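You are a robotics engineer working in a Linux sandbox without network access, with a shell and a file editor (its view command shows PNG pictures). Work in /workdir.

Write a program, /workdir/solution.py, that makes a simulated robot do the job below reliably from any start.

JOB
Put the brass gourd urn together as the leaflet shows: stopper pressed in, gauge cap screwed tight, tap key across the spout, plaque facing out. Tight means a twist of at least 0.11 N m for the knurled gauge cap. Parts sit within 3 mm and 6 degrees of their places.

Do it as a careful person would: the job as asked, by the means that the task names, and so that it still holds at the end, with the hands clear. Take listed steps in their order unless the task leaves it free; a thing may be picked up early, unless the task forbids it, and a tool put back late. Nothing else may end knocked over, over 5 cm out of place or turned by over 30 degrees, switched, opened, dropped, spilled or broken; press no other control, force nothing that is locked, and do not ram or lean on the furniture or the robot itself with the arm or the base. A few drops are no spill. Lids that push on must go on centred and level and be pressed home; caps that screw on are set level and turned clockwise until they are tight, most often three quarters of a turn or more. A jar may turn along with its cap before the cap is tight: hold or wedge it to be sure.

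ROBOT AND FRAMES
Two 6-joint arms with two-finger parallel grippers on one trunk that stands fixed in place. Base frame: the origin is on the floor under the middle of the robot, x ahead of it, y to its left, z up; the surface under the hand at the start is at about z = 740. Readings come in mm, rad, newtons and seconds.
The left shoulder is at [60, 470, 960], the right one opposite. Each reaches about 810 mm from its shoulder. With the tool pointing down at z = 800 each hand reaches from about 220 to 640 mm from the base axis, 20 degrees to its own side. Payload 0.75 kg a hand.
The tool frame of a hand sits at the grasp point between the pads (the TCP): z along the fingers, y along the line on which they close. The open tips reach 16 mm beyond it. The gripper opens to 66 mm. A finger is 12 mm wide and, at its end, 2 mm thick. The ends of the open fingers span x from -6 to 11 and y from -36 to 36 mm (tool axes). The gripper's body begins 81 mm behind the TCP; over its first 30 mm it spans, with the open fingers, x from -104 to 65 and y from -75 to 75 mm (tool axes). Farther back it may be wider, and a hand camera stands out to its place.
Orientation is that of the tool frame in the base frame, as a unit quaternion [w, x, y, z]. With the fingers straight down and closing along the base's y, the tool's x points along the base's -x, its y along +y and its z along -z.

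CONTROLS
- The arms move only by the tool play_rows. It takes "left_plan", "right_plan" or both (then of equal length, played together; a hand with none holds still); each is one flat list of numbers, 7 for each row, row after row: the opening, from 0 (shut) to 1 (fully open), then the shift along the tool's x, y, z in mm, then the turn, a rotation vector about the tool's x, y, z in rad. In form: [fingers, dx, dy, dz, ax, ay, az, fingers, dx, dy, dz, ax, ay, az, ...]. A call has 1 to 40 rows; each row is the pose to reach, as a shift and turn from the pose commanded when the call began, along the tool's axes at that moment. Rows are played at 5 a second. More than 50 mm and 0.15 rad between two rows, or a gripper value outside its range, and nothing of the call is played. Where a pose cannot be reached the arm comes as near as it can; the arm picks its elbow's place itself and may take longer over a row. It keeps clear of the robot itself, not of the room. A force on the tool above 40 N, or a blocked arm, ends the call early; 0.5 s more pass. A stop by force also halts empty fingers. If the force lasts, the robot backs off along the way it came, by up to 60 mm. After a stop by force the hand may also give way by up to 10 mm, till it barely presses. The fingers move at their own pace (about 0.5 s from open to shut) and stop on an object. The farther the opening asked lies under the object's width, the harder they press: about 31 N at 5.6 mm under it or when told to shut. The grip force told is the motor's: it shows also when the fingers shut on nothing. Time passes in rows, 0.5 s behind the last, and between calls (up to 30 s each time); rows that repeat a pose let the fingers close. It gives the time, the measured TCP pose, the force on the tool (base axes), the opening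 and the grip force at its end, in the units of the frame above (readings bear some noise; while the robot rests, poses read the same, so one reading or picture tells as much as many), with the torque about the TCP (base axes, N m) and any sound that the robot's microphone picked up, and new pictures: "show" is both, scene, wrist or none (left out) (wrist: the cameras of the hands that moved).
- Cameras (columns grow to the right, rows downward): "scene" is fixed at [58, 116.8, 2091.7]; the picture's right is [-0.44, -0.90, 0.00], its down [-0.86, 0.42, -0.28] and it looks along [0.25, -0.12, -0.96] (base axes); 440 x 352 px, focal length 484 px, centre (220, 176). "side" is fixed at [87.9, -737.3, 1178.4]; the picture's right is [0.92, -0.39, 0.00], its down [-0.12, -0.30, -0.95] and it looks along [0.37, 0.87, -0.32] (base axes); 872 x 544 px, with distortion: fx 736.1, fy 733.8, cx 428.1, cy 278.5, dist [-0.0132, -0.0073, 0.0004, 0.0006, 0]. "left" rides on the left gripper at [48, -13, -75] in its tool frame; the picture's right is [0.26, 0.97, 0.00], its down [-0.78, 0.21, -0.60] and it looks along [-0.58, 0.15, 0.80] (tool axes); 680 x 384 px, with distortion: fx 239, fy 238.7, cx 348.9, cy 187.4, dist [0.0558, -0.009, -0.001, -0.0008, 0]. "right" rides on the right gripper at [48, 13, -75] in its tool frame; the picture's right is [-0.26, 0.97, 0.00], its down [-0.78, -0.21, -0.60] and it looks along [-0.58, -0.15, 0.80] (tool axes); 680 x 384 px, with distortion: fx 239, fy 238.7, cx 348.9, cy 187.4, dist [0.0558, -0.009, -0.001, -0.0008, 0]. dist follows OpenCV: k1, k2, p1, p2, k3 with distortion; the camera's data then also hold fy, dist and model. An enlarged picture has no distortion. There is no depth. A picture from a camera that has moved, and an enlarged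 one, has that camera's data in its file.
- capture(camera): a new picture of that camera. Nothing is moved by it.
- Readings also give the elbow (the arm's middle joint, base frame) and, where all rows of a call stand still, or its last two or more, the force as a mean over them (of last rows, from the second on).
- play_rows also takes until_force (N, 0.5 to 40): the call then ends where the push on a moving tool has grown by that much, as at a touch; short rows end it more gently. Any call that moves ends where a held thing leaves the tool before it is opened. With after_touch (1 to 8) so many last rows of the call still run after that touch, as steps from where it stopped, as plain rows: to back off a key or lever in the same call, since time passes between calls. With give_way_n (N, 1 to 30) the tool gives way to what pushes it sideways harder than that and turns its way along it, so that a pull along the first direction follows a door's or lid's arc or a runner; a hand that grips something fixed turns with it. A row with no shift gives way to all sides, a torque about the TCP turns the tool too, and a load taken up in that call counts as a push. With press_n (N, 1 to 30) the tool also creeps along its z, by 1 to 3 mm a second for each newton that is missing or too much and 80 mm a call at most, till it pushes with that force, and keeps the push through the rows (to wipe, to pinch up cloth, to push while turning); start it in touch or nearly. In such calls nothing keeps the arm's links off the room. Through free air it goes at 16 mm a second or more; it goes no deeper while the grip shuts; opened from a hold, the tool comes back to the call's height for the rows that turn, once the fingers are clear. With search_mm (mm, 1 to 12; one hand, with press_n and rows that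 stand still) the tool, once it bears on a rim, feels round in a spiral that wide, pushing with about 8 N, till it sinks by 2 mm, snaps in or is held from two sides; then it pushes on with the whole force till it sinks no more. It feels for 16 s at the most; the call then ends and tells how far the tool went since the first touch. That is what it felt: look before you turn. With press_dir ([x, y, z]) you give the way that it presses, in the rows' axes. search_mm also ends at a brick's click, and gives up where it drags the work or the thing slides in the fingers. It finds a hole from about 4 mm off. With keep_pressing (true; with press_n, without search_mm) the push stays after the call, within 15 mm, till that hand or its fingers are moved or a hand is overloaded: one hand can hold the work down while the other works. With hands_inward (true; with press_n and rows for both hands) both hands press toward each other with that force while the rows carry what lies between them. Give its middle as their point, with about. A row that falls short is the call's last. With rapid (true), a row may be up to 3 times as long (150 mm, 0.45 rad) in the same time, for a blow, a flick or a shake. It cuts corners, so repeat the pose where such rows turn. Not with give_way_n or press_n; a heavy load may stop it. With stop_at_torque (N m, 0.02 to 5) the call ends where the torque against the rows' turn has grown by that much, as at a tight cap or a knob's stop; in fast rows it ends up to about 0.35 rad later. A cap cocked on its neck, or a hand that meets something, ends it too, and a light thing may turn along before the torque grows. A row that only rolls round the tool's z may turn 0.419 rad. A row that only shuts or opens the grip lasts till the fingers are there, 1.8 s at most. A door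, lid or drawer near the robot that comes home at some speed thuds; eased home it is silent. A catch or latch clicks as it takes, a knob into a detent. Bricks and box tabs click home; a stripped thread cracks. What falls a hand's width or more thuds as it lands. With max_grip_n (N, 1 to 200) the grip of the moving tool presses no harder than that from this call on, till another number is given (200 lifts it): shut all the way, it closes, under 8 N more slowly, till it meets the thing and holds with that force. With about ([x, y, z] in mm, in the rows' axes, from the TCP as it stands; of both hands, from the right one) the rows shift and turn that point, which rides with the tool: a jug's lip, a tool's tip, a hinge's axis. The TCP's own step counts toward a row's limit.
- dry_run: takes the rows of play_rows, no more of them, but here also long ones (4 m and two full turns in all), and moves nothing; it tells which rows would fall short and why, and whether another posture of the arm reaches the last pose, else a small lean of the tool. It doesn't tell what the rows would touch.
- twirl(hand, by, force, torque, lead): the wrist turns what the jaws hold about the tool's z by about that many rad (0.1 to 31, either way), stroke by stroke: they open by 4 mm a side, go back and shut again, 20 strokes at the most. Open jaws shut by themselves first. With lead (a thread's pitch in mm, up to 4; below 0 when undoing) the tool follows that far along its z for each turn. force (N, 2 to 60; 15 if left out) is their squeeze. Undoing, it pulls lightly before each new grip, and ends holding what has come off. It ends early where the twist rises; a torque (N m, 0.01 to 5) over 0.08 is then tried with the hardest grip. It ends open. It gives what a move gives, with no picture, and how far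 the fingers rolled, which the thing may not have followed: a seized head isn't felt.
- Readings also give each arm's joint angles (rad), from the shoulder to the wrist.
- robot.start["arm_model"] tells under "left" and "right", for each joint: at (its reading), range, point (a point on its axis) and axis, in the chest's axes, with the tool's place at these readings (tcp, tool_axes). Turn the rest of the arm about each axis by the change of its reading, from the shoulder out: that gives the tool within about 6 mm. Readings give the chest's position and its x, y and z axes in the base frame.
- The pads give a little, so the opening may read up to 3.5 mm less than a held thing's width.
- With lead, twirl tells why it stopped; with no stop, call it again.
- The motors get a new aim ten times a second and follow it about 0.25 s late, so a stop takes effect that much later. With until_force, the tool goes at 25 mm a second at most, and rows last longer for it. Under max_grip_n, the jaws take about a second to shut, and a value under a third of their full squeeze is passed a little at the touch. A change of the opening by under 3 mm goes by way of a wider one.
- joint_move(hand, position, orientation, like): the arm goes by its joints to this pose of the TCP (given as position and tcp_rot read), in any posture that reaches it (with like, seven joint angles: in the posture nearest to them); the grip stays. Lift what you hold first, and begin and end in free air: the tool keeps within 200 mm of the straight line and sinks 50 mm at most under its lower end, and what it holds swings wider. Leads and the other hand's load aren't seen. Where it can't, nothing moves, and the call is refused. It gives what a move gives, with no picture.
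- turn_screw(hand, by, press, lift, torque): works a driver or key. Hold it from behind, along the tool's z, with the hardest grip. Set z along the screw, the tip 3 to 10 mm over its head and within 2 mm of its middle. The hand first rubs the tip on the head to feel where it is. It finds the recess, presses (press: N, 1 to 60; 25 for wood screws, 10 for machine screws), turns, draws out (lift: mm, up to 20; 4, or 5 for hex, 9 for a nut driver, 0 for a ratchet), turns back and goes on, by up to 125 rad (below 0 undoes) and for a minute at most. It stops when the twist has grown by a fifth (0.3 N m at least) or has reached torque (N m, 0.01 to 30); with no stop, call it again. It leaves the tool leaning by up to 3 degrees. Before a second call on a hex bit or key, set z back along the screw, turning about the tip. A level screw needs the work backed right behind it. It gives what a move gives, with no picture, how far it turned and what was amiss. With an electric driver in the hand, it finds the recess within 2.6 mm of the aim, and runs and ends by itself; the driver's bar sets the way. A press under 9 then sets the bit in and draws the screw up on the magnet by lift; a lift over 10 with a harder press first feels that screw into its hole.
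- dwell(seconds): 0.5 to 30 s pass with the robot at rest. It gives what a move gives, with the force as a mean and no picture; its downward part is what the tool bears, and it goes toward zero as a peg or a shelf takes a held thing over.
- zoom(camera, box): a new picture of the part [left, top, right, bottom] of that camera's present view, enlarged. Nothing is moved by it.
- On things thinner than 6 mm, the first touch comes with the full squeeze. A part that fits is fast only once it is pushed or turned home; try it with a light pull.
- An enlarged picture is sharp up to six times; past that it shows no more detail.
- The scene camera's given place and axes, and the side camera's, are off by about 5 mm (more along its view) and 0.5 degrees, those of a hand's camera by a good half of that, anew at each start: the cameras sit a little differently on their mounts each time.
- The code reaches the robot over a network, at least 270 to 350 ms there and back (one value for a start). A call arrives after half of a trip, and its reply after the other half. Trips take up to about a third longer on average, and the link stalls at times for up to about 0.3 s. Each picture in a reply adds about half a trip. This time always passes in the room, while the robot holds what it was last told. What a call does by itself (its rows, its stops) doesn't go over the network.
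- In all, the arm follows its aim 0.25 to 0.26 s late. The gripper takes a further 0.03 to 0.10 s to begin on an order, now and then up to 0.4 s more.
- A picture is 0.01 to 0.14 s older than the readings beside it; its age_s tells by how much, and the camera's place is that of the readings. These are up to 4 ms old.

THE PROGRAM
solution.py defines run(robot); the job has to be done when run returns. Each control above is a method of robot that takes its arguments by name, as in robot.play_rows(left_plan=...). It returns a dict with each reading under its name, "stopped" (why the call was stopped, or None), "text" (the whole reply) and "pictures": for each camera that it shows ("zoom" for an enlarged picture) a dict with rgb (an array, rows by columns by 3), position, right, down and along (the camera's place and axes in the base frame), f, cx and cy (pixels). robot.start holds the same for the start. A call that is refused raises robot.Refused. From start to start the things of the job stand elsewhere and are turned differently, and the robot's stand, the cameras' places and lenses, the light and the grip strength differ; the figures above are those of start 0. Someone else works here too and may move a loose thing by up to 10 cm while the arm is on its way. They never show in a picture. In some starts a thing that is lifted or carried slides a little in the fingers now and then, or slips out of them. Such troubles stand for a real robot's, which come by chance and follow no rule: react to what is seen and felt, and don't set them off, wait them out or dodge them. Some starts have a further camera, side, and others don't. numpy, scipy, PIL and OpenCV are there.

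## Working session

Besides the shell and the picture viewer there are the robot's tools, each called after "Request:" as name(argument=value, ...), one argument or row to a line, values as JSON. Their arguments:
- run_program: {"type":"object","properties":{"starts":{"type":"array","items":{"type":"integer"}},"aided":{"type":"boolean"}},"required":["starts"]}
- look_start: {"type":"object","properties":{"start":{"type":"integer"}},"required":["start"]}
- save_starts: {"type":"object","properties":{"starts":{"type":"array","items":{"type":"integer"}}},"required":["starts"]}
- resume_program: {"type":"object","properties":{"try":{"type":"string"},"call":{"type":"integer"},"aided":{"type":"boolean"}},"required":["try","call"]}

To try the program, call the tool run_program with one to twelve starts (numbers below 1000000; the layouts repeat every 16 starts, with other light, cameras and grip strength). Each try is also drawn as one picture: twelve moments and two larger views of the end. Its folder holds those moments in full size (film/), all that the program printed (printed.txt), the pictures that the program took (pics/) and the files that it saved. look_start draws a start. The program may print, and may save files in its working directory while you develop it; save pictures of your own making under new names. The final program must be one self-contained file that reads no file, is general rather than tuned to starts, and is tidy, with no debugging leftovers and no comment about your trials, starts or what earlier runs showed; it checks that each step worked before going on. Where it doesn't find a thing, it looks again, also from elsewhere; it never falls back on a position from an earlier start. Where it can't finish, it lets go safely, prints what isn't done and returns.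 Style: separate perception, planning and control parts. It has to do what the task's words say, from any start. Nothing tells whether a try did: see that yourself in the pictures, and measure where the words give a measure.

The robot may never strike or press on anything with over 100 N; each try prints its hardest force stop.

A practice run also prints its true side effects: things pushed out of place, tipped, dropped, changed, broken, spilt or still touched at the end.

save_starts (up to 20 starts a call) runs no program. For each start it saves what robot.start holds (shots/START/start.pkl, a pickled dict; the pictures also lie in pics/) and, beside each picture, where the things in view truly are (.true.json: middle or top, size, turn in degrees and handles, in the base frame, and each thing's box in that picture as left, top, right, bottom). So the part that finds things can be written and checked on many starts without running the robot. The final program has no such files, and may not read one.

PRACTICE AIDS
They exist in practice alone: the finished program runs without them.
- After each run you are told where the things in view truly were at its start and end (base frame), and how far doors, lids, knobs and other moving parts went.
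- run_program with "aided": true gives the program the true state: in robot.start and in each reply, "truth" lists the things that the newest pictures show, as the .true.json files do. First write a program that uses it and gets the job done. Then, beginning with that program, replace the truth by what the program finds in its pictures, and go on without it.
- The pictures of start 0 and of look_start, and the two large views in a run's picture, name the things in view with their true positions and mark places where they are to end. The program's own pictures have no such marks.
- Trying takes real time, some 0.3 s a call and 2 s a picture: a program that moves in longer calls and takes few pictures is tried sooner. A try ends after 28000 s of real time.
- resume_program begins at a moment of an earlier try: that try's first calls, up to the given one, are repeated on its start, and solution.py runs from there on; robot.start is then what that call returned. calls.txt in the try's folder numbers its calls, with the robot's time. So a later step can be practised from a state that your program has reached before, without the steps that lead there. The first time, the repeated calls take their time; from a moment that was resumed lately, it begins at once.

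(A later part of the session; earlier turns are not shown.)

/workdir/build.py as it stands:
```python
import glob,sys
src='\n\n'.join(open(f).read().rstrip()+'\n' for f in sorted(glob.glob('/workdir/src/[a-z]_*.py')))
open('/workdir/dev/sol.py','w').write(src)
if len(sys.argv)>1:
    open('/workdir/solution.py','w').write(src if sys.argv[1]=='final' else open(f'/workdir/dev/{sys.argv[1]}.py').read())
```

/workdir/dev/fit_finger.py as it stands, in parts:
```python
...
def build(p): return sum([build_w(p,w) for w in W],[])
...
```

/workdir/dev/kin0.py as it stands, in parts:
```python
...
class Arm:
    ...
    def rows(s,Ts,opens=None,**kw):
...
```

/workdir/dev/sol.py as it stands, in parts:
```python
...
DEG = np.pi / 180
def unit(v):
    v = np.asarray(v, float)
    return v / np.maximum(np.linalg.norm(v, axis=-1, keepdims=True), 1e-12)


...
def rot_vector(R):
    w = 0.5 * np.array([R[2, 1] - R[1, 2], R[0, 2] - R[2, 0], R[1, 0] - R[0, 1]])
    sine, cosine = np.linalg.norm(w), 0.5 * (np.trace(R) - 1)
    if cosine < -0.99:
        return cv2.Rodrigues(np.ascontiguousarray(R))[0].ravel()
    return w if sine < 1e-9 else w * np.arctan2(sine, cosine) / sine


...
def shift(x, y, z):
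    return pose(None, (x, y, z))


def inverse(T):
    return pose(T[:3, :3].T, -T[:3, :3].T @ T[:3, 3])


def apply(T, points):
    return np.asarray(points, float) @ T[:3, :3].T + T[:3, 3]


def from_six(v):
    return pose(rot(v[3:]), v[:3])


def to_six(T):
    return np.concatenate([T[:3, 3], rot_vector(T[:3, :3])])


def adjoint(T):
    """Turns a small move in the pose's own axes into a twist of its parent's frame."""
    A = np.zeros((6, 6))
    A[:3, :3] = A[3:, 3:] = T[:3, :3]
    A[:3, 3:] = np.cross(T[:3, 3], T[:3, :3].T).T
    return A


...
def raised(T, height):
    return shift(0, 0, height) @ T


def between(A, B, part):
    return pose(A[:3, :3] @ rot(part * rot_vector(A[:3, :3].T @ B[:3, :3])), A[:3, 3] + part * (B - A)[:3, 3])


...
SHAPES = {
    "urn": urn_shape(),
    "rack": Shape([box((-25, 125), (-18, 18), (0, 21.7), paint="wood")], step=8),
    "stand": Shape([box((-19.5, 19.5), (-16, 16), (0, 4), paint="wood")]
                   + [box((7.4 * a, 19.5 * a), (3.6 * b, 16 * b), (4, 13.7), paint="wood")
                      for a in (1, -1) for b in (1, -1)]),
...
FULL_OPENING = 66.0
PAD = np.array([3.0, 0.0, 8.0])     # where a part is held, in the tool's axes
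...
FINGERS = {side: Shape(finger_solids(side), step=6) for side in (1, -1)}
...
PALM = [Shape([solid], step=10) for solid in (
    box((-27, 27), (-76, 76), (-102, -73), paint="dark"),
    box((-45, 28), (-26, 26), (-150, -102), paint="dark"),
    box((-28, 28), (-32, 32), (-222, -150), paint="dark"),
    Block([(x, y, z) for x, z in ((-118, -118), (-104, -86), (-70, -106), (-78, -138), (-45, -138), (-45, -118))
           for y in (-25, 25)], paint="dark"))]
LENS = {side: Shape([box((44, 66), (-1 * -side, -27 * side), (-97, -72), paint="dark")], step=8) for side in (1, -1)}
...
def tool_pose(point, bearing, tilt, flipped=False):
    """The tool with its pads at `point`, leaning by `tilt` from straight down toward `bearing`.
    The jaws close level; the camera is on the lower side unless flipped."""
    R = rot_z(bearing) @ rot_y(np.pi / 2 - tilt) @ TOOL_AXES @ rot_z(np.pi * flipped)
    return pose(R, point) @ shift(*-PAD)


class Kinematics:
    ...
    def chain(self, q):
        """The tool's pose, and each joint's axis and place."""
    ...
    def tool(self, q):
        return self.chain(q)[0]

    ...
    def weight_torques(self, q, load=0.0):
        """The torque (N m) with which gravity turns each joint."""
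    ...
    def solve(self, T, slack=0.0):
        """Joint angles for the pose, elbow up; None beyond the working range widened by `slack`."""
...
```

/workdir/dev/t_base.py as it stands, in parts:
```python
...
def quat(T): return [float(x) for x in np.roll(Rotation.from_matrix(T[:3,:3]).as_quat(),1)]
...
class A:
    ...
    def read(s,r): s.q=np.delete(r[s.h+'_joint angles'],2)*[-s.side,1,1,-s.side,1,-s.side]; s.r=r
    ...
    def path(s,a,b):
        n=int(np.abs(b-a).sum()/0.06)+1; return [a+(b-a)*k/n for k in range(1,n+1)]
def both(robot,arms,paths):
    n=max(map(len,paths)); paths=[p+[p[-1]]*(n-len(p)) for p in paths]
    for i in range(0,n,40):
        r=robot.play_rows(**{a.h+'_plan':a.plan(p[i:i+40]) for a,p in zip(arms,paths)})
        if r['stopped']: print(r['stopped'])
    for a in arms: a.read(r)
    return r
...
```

```bash
cd /workdir && cat > dev/t_modes.py <<'EOF'
import sys; sys.path.insert(0,'/workdir/dev')
from t_base import *
def run(robot):
    a=A(robot,'right',-1); T=a.K.tool(a.q); q1=a.K.solve(raised(T,max(0,1060-T[2,3])),.1)
    q0=a.K.solve(tool_pose((470,-90,1010),0.6,35*DEG)); both(robot,[a],[a.path(a.q,q1)+a.path(q1,q0)]); log={}
    T0=a.K.tool(q0); robot.joint_move(hand='right',position=[float(x) for x in T0[:3,3]],orientation=quat(T0)); a.aim=T0
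    def raw(rows):
        r=robot.play_rows(right_plan=[float(x) for d in rows for x in (1,*d)]); a.read(r); a.aim=a.aim@from_six(np.array(rows[-1],float)); return a.q.copy()
    def show(n,L):
        E=1000*np.array(L); print(n)
        for j in range(6): print('   ',j,' '.join('%3d'%round(e) for e in E[:,j]))
    ex=np.array([12,12,15,0,0,0]); er=np.array([0,0,0,.03,.03,.03])
    show('transl slow',[raw([ex*k for k in (.5,1,1,.8,.6,.4,.2,.1,0)])-q0 for k in range(10)])
    show('transl fast',[raw([ex*k for k in (1,1,1,0,0)])-q0 for k in range(10)])
    show('rot slow',[raw([(ex+er)*k for k in (.5,1,1,.8,.6,.4,.2,.1,0)])-q0 for k in range(10)])
    L=[]
    for k in range(12): raw([ex*k for k in (.5,1)]); L.append(raw([-ex*k for k in (.3,.6,.8,.9,1)])-q0)
    show('transl two calls',L); L=[]
    for k in range(12): raw([(ex+er)*k for k in (.5,1)]); b=to_six(inverse(from_six(ex+er))); L.append(raw([b*k for k in (.3,.6,.8,.9,1)])-q0)
    show('rot two calls',L)
    show('roll ramp 1 mrad',[raw([(0,0,0,0,0,.001)])-q0 for k in range(36)])
EOF
python build.py t_modes
```

```text
(no output)
```

Request:
run_program(
  starts=[12],
)

```text
start 12: the program ran to its end; ended at 193 s after 117 calls; force stops 0; side effects: none; picture: runs/014_start12/film.png
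truly, at the start (base frame, mm): brass gourd urn middle [487.0, 113.0, 814.0], turned -87.0 degrees; riser stem middle [547.0, 314.0, 822.0], turned -135.0 degrees; herb basket middle [322.0, 83.0, 767.0], turned -102.0 degrees; spreader disc middle [457.0, 287.0, 748.0], turned 33.0 degrees; brass dome middle [590.0, -100.0, 792.0], turned 85.0 degrees; tap key middle [334.0, -25.0, 767.0], turned -90.0 degrees; sight tube middle [334.0, -125.0, 789.0], turned 90.0 degrees; red tea plaque middle [334.0, 160.0, 766.0], turned -90.0 degrees; brass stopper middle [451.0, -105.0, 759.0], turned -2.0 degrees; knurled gauge cap middle [402.0, -42.0, 758.0], turned -4.0 degrees
truly, at the end (base frame, mm): brass gourd urn middle [487.0, 113.0, 814.0], turned -87.0 degrees; riser stem middle [547.0, 314.0, 822.0], turned -135.0 degrees; herb basket middle [322.0, 83.0, 767.0], turned -102.0 degrees; spreader disc middle [457.0, 287.0, 748.0], turned 33.0 degrees; brass dome middle [590.0, -100.0, 792.0], turned 85.0 degrees; tap key middle [334.0, -25.0, 767.0], turned -90.0 degrees; sight tube middle [334.0, -125.0, 789.0], turned 90.0 degrees; red tea plaque middle [334.0, 160.0, 766.0], turned -90.0 degrees; brass stopper middle [451.0, -105.0, 759.0], turned -2.0 degrees; knurled gauge cap middle [402.0, -42.0, 758.0], turned -4.0 degrees; gourd urn leaflet middle [808.0, 74.0, 873.0], turned -79.0 degrees
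transl slow
    0   6   6   5   6   8   6   6   8   6   6
    1  22  22  27  27  26  26  26  26  26  26
    2  16  23  22  18  16  18  16  20  20  22
    3  -2  -2  -1  -2  -2  -2  -2  -2  -1  -2
    4  -2  -6   0   0   0  -2   1   0   0  -2
    5   5   5   4   5   7   5   5   7   4   5
transl fast
    0   3   5   6   5   6   5   3   5   3   5
    1  27  33  31  31  31  29  29  29  29  29
    2  15  15  16  18  25  23  16  20  23  23
    3  -1  -1  -2  -1  -4  -2  -1  -1  -1  -1
    4   1   0   1   0  -4  -4   1  -2  -4  -4
    5   2   4   5   4   9   5   2   4   4   4
rot slow
    0   5   5   6   5   8   6   6   6  10   8
    1  34  34  36  31  33  34  36  36  36  34
    2   9   9   9   9   9   8   8   8   8  11
    3   3   5  -2   5  -8   1  -2  -2  -4  -1
    4  10   7   8   5   5  10   5   7  12   8
    5  -2  -2   2   0  11   5   9  12  14   9
transl two calls
    0   6   6   8   6   6   5   8   6   6   6   6   6
    1  34  33  33  31  31  31  29  29  29  29  29  29
    2  16  18  18  15  16  16  13  11  16  18  16  15
    3  -1  -1  -2  -1  -1   1  -1  -1  -1  -1  -1  -1
    4   1   1   1   3   3   5   5   5   1   1   1   3
    5   7   7   9   5   5   4   7   5   5   7   7   5
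rot two calls
    0   6   8   6   6   5  10   6   6   8   5   3   5
    1  33  34  36  34  31  36  33  34  38  33  33  33
    2   9   9   9   8   8   8   8   8   6   6   6   6
    3  -1  -4  -2   3   5  -8  -4   1  -4  -1   3   1
    4   7   5  10   7   1   8   5   8  10   7   3   7
    5   2  11  11   4  -2  16  12   9  12   4   2   4
roll ramp 1 mrad
    0   5   5   5   5   5   3   3   3   3   3   3   3   3   3   3   3   3   3   3   1   1   1   1   1   1   1   1   1   1   1   1   1   1   1   1   1
    1  31  31  29  29  29  29  29  27  27  27  27  27  27  27  27  27  26  26  26  26  26  26  26  24  24  24  24  24  24  24  24  24  22  22  22  22
    2   6   8   8   8   8   8   8   8   8   8   8   8   8   8   6   6   6   8   8   8   8   8   8   8   8   8   8   8   8   8   8   8   8   8   8   8
    3   1   1   1   1   1   1   1   5   5   5   5   5   5   5   5   5   5   5   5   5   5   5   5   5   6   6   5   6   6   6   6   1   3   3   3   3
    4   3   3   3   3   3   3   3   5   5   5   5   5   5   5   5   5   5   5   5   5   5   5   5   5   3   3   3   3   3   3   1   3   5   5   5   5
    5   4   4   4   4   4   4   4   4   4   4   4   4   4   4   4   4   4   4   4   5   9   9  11  11  12  12  16  16  16  16  16  31  31  31  31  31
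```

```bash
head -22 /workdir/runs/014_start12/printed.txt
```

```text
transl slow
    0   6   6   5   6   8   6   6   8   6   6
    1  22  22  27  27  26  26  26  26  26  26
    2  16  23  22  18  16  18  16  20  20  22
    3  -2  -2  -1  -2  -2  -2  -2  -2  -1  -2
    4  -2  -6   0   0   0  -2   1   0   0  -2
    5   5   5   4   5   7   5   5   7   4   5
transl fast
    0   3   5   6   5   6   5   3   5   3   5
    1  27  33  31  31  31  29  29  29  29  29
    2  15  15  16  18  25  23  16  20  23  23
    3  -1  -1  -2  -1  -4  -2  -1  -1  -1  -1
    4   1   0   1   0  -4  -4   1  -2  -4  -4
    5   2   4   5   4   9   5   2   4   4   4
rot slow
    0   5   5   6   5   8   6   6   6  10   8
    1  34  34  36  31  33  34  36  36  36  34
    2   9   9   9   9   9   8   8   8   8  11
    3   3   5  -2   5  -8   1  -2  -2  -4  -1
    4  10   7   8   5   5  10   5   7  12   8
    5  -2  -2   2   0  11   5   9  12  14   9
transl two calls
```

```bash
cd /workdir
cat > src/d_belief.py <<'EOF'
# ======================================================================
# Perception I: one joint estimate of all poses and of the arms' and cameras' errors
# ======================================================================


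class Belief:
    """Kalman filter over the small errors of every frame."""

    def __init__(self):
        self.cov = np.zeros((0, 0))
        self.frames = []

    def enrol(self, frame, sigma):
        size = len(self.cov)
        self.cov = np.pad(self.cov, (0, len(sigma)))
        self.cov[size:, size:] = np.diag(np.square(sigma))
        self.frames.append(frame)
        return slice(size, len(self.cov))

    def relation(self, camera, thing):
        """The thing's pose in the camera's axes, and how it depends on the errors."""
        return inverse(camera.pose) @ thing.pose, adjoint(inverse(thing.pose)) @ (thing.jacobian() - camera.jacobian())

    def observe(self, camera, thing, seen, info, pull):
        """Takes in a measured relation: quadratic cost with `info` and `pull` about the pose `seen`."""
        applied = np.zeros(len(self.cov))
        for _ in range(3):
            now, J = self.relation(camera, thing)
            gain = self.cov @ J.T @ np.linalg.inv(np.eye(6) + info @ J @ self.cov @ J.T)
            total = gain @ (pull - info @ (to_six(inverse(seen) @ now) - J @ applied))
            for frame in self.frames:
                frame.correct((total - applied)[frame.span])
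            applied = total
        self.cov -= gain @ info @ J @ self.cov
        self.cov = (self.cov + self.cov.T) / 2


def sigmas(level, height, tilt, turn):
    return np.array([level, level, height, tilt * DEG, tilt * DEG, turn * DEG])


class Frame:
    """A pose held relative to a parent frame (None: the robot's base)."""

    def __init__(self, belief, parent, local, sigma):
        self.belief, self.parent, self.local = belief, parent, local
        self.span = belief.enrol(self, sigma)

    @property
    def pose(self):
        return self.local if self.parent is None else self.parent.pose @ self.local

    def jacobian(self):
        J = np.zeros((6, len(self.belief.cov))) if self.parent is None else self.parent.jacobian()
        J[:, self.span] += adjoint(self.pose)
        return J

    def correct(self, error):
        self.local = self.local @ from_six(error)

    def doubt(self, sigma, about=None):
        """Covariance, in the frame's axes, of a move given in the axes of the pose `about`."""
        A = np.eye(6) if about is None else adjoint(inverse(self.pose) @ about)
        return A @ np.diag(np.square(sigma)) @ A.T

    def loosen(self, cov):
        self.belief.cov[self.span, self.span] += cov

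    def put(self, parent, T, sigma, about=None):
        """Starts afresh at the base-frame pose T."""
        self.parent, self.local = parent, inverse(parent.pose) @ T
        self.belief.cov[self.span, :] = self.belief.cov[:, self.span] = 0
        self.loosen(self.doubt(sigma, about))

    def hand_to(self, parent):
        """Changes the parent and keeps all that is known."""
        T, F = self.pose, np.eye(len(self.belief.cov))
        F[self.span] = adjoint(inverse(T)) @ (self.jacobian() - parent.jacobian())
        self.belief.cov = F @ self.belief.cov @ F.T
        self.parent, self.local = parent, inverse(parent.pose) @ T


class Thing(Frame):
    def __init__(self, belief, name):
        super().__init__(belief, None, np.eye(4), np.zeros(6))
        self.name, self.shape = name, SHAPES[name]
        self.known = False


class Hand:
    """Where a gripper truly is: the joint readings, plus joint offsets, bending under weight
    and a remainder that changes as the arm moves on."""

    REMAINDER = np.array([0.9, 0.9, 0.9, 0.25 * DEG, 0.25 * DEG, 0.25 * DEG])

    def __init__(self, belief, name, kinematics, q):
        self.belief, self.name, self.kinematics = belief, name, kinematics
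        self.side = 1 if name == "left" else -1
        self.errors = np.zeros(18)
        self.span = belief.enrol(self, np.concatenate([
            np.array([1.5, 1.5, 1.5, 2.5, 2.5, 2.5, 0, 0.2, 0.4, 1.5, 1.0, 0]) * DEG, self.REMAINDER]))
        self.opening, self.load, self.camera = FULL_OPENING, 0.0, None
        self.q = self.q_looked = q
        self.correct(0)

    def bent(self, q):
        return q + self.errors[:6] + self.errors[6:12] * self.kinematics.weight_torques(q, self.load)

    def pose_at(self, q):
        return self.kinematics.tool(self.bent(q)) @ from_six(self.errors[12:])

    def joints_for(self, T, slack=0.0):
        """The joint readings at which the tool is truly at T."""
        q = self.kinematics.solve(T @ inverse(from_six(self.errors[12:])), slack)
        return None if q is None else 2 * q - self.bent(q)

    def read(self, q):
        self.q = q
        self.pose = self.pose_at(q)

    def correct(self, error):
        self.errors += error
        self.read(self.q)

    def jacobian(self):
        twists = self.kinematics.twists(self.bent(self.q))
        J = np.zeros((6, len(self.belief.cov)))
        J[:, self.span] = np.hstack([twists, twists * self.kinematics.weight_torques(self.q, self.load),
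                                     adjoint(self.pose)])
        return J

    def age(self):
        """Lets the remainder fade by the way that the arm has gone since the last picture."""
        way = np.linalg.norm((self.q - self.q_looked) * (1, 1, 1, 0.5, 0.5, 0.3))
        kept = np.exp(-(way / 0.6) ** 2 - 0.015 * (way > 0.002))
        last, cov = slice(self.span.stop - 6, self.span.stop), self.belief.cov
        cov[last, :] *= kept
        cov[:, last] *= kept
        cov[last, last] += np.diag((1 - kept ** 2) * self.REMAINDER ** 2)
        self.errors[12:] *= kept
        self.q_looked = self.q
        self.read(self.q)

    def pieces(self, opening=None):
        """The gripper's shapes with their places in the tool's axes."""
        half = (self.opening if opening is None else opening) / 2
        return ([(FINGERS[side], shift(0, side * half, 0)) for side in (1, -1)]
                + [(shape, np.eye(4)) for shape in PALM + [LENS[self.side]]])

    def links(self, q=None):
        """Shoulder, elbow and wrist."""
        return self.kinematics.chain(self.bent(self.q if q is None else q))[2][1:4]
EOF
cat > src/h_control.py <<'EOF'
# ======================================================================
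# Control: bringing a soft arm with joint friction to an exact pose
# ======================================================================


class Stopped(Exception):
    """The robot ended a move early."""


def quaternion(T):
    turn = rot_vector(T[:3, :3])
    angle = np.linalg.norm(turn)
    return [float(np.cos(angle / 2)), *map(float, np.sin(angle / 2) * unit(turn))]


def joint_readings(reply, name):
    mirror = -1 if name == "left" else 1
    return np.delete(reply[name + "_joint angles"], 2) * (mirror, 1, 1, mirror, 1, mirror)


class Arm:
    """Each joint rests anywhere within a friction band about its sagged aim. The band's middle
    and half-width are learned from every move, and the aims are set ahead by them."""

    SAG = np.array([0, 3.0, 2.5, 35, 15, 60]) * 1e-3        # rad per N m
    BAND = np.array([5.5, 10, 8, 4.5, 5, 6]) * 1e-3         # rad
    STIFFNESS = np.array([43, 265, 227, 10.4, 37, 10.4])    # N m per rad

    def __init__(self, robot, hand):
        self.robot, self.hand, self.kinematics = robot, hand, hand.kinematics
        self.aim = self.kinematics.tool(hand.q)
        self.jaw_aim = 1.0
        self.friction = np.column_stack([np.zeros(6), self.BAND])
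        self.friction_cov = np.array([np.diag([4e-3, 2e-3]) ** 2] * 6)
        self.reply = robot.start

    def take(self, reply):
        self.reply = reply
        self.hand.read(joint_readings(reply, self.hand.name))
        self.hand.opening = reply[self.hand.name + "_width"]

    def offset(self, q):
        return self.SAG * self.kinematics.weight_torques(q, self.hand.load) + self.friction[:, 0]

    def play(self, aims, **options):
        for first in range(0, len(aims), 40):
            batch, back = aims[first:first + 40], inverse(self.aim)
            plan = [float(x) for T in batch for x in (self.jaw_aim, *to_six(back @ T))]
            self.take(self.robot.play_rows(**{self.hand.name + "_plan": plan}, **options))
            self.aim = batch[-1]
            if self.reply["stopped"]:
                self.aim = self.kinematics.tool(self.hand.q - self.offset(self.hand.q))
                raise Stopped(self.reply["stopped"])

    def drive(self, aims, **options):
        """Plays the aims, with rows put in where a step is too long, and learns from the outcome."""
        before, rows = self.hand.q, []
        for A, B in zip([self.aim] + aims, aims):
            step = to_six(inverse(A) @ B)
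            count = int(max(np.linalg.norm(step[:3]) / 45, np.linalg.norm(step[3:]) / 0.14)) + 1
            rows += [between(A, B, k / count) for k in range(1, count)] + [B]
        self.play(rows, **options)
        self.learn(before)

    def learn(self, before):
        q, aimed = self.hand.q, self.kinematics.solve(self.aim, slack=0.3)
        if aimed is None:
            return
        lag, moved = q - aimed - self.offset(q), q - before
        self.friction_cov[:, 0, 0] += (5e-4 + 4e-3 * min(np.abs(moved).max() / 0.2, 1)) ** 2
        for j, (cov, state) in enumerate(zip(self.friction_cov, self.friction)):
            pulled = -np.sign(lag[j])
            if abs(lag[j]) > state[1] or (0.002 < abs(moved[j]) < 0.1 and abs(lag[j] - moved[j]) > 0):
                way = pulled if abs(lag[j]) > state[1] else np.sign(moved[j])
                row = np.array([1, -way])
                gain = cov @ row / (row @ cov @ row + 1.5e-3 ** 2)
                state += gain * (lag[j] + way * state[1])
                cov -= np.outer(gain, row @ cov)
        self.friction[:, 0] = np.clip(self.friction[:, 0], -0.016, 0.016)
        self.friction[:, 1] = np.clip(self.friction[:, 1], 0.5 * self.BAND, 1.5 * self.BAND)

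    def reset_aim(self):
        """Makes the robot's own aim and the one kept here agree again. In free air only."""
        try:
            self.take(self.robot.joint_move(hand=self.hand.name, position=[float(x) for x in self.aim[:3, 3]],
                                            orientation=quaternion(self.aim)))
        except self.robot.Refused:
            pass

    def travel(self, stations, pace=1.0, **options):
        """Goes through the joint readings `stations`, straight in joint space."""
        path = [self.hand.q]
        for goal in stations:
            start, steps = path[-1], np.linspace(0, 1, 6)
            poses = [self.kinematics.tool(start + (goal - start) * s) for s in steps]
            moves = np.array([to_six(inverse(A) @ B) for A, B in zip(poses, poses[1:])])
            size = 5 * max(np.linalg.norm(moves[:, :3], axis=1).max() / 38,
                           np.linalg.norm(moves[:, 3:], axis=1).max() / 0.12, np.abs(goal - start).max() / 0.8)
            count = int(size / pace) + 1
            path += [start + (goal - start) * k / count for k in range(1, count + 1)]
        path.insert(-1, 0.25 * path[-2] + 0.75 * path[-1])
        aims, pull = [], np.zeros(6)
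        for before, q in zip(path, path[1:]):
            pull = np.clip(pull + 3 * (q - before), -self.friction[:, 1], self.friction[:, 1])
            aims.append(self.kinematics.tool(q - self.offset(q) + pull))
        self.drive(aims + aims[-1:], **options)

    def slide(self, point, goal, step=5.0, **options):
        """Shifts the tool without a turn, so that `point` (tool's axes) goes straight to `goal`."""
        q, aim, band = self.hand.q, self.aim, self.friction[:, 1]
        start, aims = apply(self.hand.pose, point), []
        count = int(np.linalg.norm(goal - start) / step) + 2
        for k in range(1, count + 1):
            aimed = self.kinematics.solve(aim, slack=0.3)
            if aimed is None:
                break
            twists, here = self.kinematics.twists(q), apply(self.hand.pose_at(q), point)
            speeds = twists[:3] + np.cross(twists[3:].T, here).T
            per_shift = np.linalg.inv(self.kinematics.twists(aimed))[:, :3]
            lag, wanted, move = aimed + self.offset(q) - q, start + (goal - start) * k / count - here, np.zeros(3)
            for _ in range(200):
                pull = lag + per_shift @ move
                change = pull - np.clip(pull, -band, band)
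                miss = wanted - speeds @ change
                if miss @ miss < 0.15 ** 2:
                    break
                move += 0.6 * miss
            q, aim = q + change, shift(*move) @ aim
            aims.append(aim)
        if aims:
            self.drive(aims, **options)

    def settle(self, point, goal, within=0.6, tries=6):
        """Slides until the point is at the goal; gives what is left of the way."""
        for _ in range(tries):
            if np.linalg.norm(goal - apply(self.hand.pose, point)) < within:
                break
            self.slide(point, goal)
        return goal - apply(self.hand.pose, point)

    def jaws(self, opening, force=200):
        self.jaw_aim = float(np.clip(opening / FULL_OPENING, 0, 1))
        self.play([self.aim] * 3, max_grip_n=force)
        return self.hand.opening
EOF
cat > dev/t_servo2.py <<'EOF'
import sys; sys.path.insert(0,'/workdir/dev')
from sol import *
import pickle
def run(robot):
    B=Belief(); np.set_printoptions(suppress=True,precision=1,linewidth=200); log=[]
    h=Hand(B,'right',Kinematics((60,-470,960)),joint_readings(robot.start,'right')); a=Arm(robot,h); K=h.kinematics
    a.travel([K.solve(raised(h.pose,max(0,1060-h.pose[2,3])),.1),K.solve(tool_pose((230,-400,1130),0.39,20*DEG))]); a.reset_aim()
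    rng=np.random.default_rng(1)
    for k in range(8):
        while True:
            p=np.array([rng.uniform(330,520),-rng.uniform(100,230),rng.uniform(1000,1060)]); d=p-K.shoulder
            T=tool_pose(p,np.arctan2(d[1],d[0])+rng.uniform(-.8,.8),rng.uniform(.2,.8)); q=K.solve(T)
            if q is not None and K.solve(raised(T,-50)) is not None: break
        a.travel([q]); line=f'{(apply(h.pose,PAD)-p)}'
        for d in ((0,0,0),(0,0,-20),(0,0,-6),(0,0,-6),rng.normal(0,1.5,3),rng.normal(0,1.5,3),(0,0,-6)):
            p=p+d; line+=' |'
            for i in range(6):
                a.slide(PAD,p); e=apply(h.pose,PAD)-p; line+=f' {np.linalg.norm(e):.1f}' if i or d[2]>-5 else f' {e}'; log.append((k,i,d,e))
                if np.linalg.norm(e)<.6: break
        print(line,'ori',to_six(inverse(T)@h.pose)[3:]/DEG)
    print(1000*a.friction.T)
    pickle.dump(log,open('log.pkl','wb'))
EOF
python build.py t_servo2
```

```text
(no output)
```

Request:
run_program(
  starts=[12],
)

```text
start 12: the program ran to its end; ended at 298 s after 222 calls; force stops 0; side effects: none; picture: runs/015_start12/film.png
truly, at the start (base frame, mm): brass gourd urn middle [487.0, 113.0, 814.0], turned -87.0 degrees; riser stem middle [547.0, 314.0, 822.0], turned -135.0 degrees; herb basket middle [322.0, 83.0, 767.0], turned -102.0 degrees; spreader disc middle [457.0, 287.0, 748.0], turned 33.0 degrees; brass dome middle [590.0, -100.0, 792.0], turned 85.0 degrees; tap key middle [334.0, -25.0, 767.0], turned -90.0 degrees; sight tube middle [334.0, -125.0, 789.0], turned 90.0 degrees; red tea plaque middle [334.0, 160.0, 766.0], turned -90.0 degrees; brass stopper middle [451.0, -105.0, 759.0], turned -2.0 degrees; knurled gauge cap middle [402.0, -42.0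, 758.0], turned -4.0 degrees
truly, at the end (base frame, mm): brass gourd urn middle [487.0, 113.0, 814.0], turned -87.0 degrees; riser stem middle [547.0, 314.0, 822.0], turned -135.0 degrees; herb basket middle [322.0, 83.0, 767.0], turned -102.0 degrees; spreader disc middle [457.0, 287.0, 748.0], turned 33.0 degrees; brass dome middle [590.0, -100.0, 792.0], turned 85.0 degrees; tap key middle [334.0, -25.0, 767.0], turned -90.0 degrees; sight tube middle [334.0, -125.0, 789.0], turned 90.0 degrees; red tea plaque middle [334.0, 160.0, 766.0], turned -90.0 degrees; brass stopper middle [451.0, -105.0, 759.0], turned -2.0 degrees; knurled gauge cap middle [402.0, -42.0, 758.0], turned -4.0 degrees
[-1.1  2.9 -1.5] | 1.2 0.9 0.5 | [ 0.3  0.4 -1.6] 1.7 1.7 0.4 | [-0.1  1.   1. ] 0.9 0.9 0.9 0.1 | [-0.6 -0.6 -0.4] 0.9 2.0 0.8 0.9 0.6 | 0.8 1.4 0.7 1.7 0.9 0.7 | 0.9 0.5 | [0.3 0.8 0.7] 0.3 ori [ 0.2 -0.1 -1.4]
[-0.7 -1.   0.6] | 1.2 1.2 1.6 1.3 2.6 2.6 | [0.9 0.4 1.2] 1.3 1.7 1.1 1.2 0.8 | [0.3 0.5 1.2] 1.3 0.5 | [-0.1  0.1  1. ] 0.6 0.3 | 0.5 | 0.9 0.9 1.2 0.6 | [-0.3 -0.2 -0.7] 0.6 ori [ 0.2 -0.1 -0.4]
[-1.5  0.5 -2.1] | 0.7 1.0 1.8 0.4 | [-0.   0.9  1.6] 0.9 1.5 1.3 0.5 | [0.5 0.7 1. ] 0.9 0.9 0.5 | [-0.2  0.7  0.9] 0.6 2.0 1.4 0.6 | 1.6 0.4 | 1.7 0.7 0.4 | [0.2 0.8 0.6] 2.3 1.4 0.5 ori [-0.1  0.1  0.4]
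[1.1 0.9 0.8] | 1.7 1.6 1.5 1.3 1.1 1.1 | [-0.1 -1.   1.1] 0.3 | [0.6 0.7 0.6] 1.0 0.5 | [-0.3 -0.  -0.8] 0.7 0.9 0.3 | 0.6 | 0.5 | [ 0.4  0.2 -0.4] 0.6 0.4 ori [-0.  -0.3 -0. ]
[ 0.6 -0.3 -0.1] | 0.3 | [ 0.2 -0.4  2. ] 0.4 | [0.5 0.3 1.2] 1.0 0.6 | [0.2 0.3 1.3] 1.0 1.0 0.9 0.9 0.6 | 0.9 0.9 0.5 | 0.6 0.6 1.1 1.2 1.0 1.3 | [-0.7 -0.9  0.4] 1.4 1.0 1.5 1.4 0.9 ori [-0.5 -1.   0.1]
[0.7 1.1 0. ] | 0.9 1.6 1.0 2.2 0.9 2.3 | [-0.1 -0.5  1.7] 0.6 | [-0.5  1.1 -0.4] 0.8 0.6 | [ 0.6 -0.2  0.5] 0.6 | 1.3 1.2 0.9 0.7 0.4 | 1.2 1.4 0.8 0.6 | [-0.2  0.6  1.6] 1.0 1.3 0.2 ori [-0.3  0.1 -0.3]
[ 0.9 -0.1 -1.3] | 1.1 0.8 0.7 0.9 0.5 | [-0.9  0.8 -0.1] 1.3 2.2 1.6 0.7 1.0 | [ 0.7 -0.7 -0.7] 0.6 0.3 | [-0.4  0.5 -0.1] 1.1 0.8 1.1 1.9 1.0 | 0.4 | 0.5 | [ 0.3  0.6 -0.4] 0.9 1.6 1.5 0.6 1.3 ori [0.  0.1 0.3]
[ 0.6 -0.  -1.1] | 1.1 0.6 0.6 0.6 0.5 | [-0.3 -0.8  1.6] 1.1 0.6 0.7 0.8 0.4 | [ 1.1 -0.7  0.6] 0.6 1.7 1.1 0.3 | [ 0.6 -0.3  1. ] 0.5 | 2.4 0.8 1.1 1.7 1.3 1.1 | 1.0 1.1 0.6 | [-0.7  0.7  1.3] 1.0 1.1 0.4 ori [ 0.3 -0.3 -0.3]
[[ 2.7  0.9  3.3 -8.   0.   4.8]
 [ 6.9  8.7  7.9  2.3  2.5  5.8]]
```

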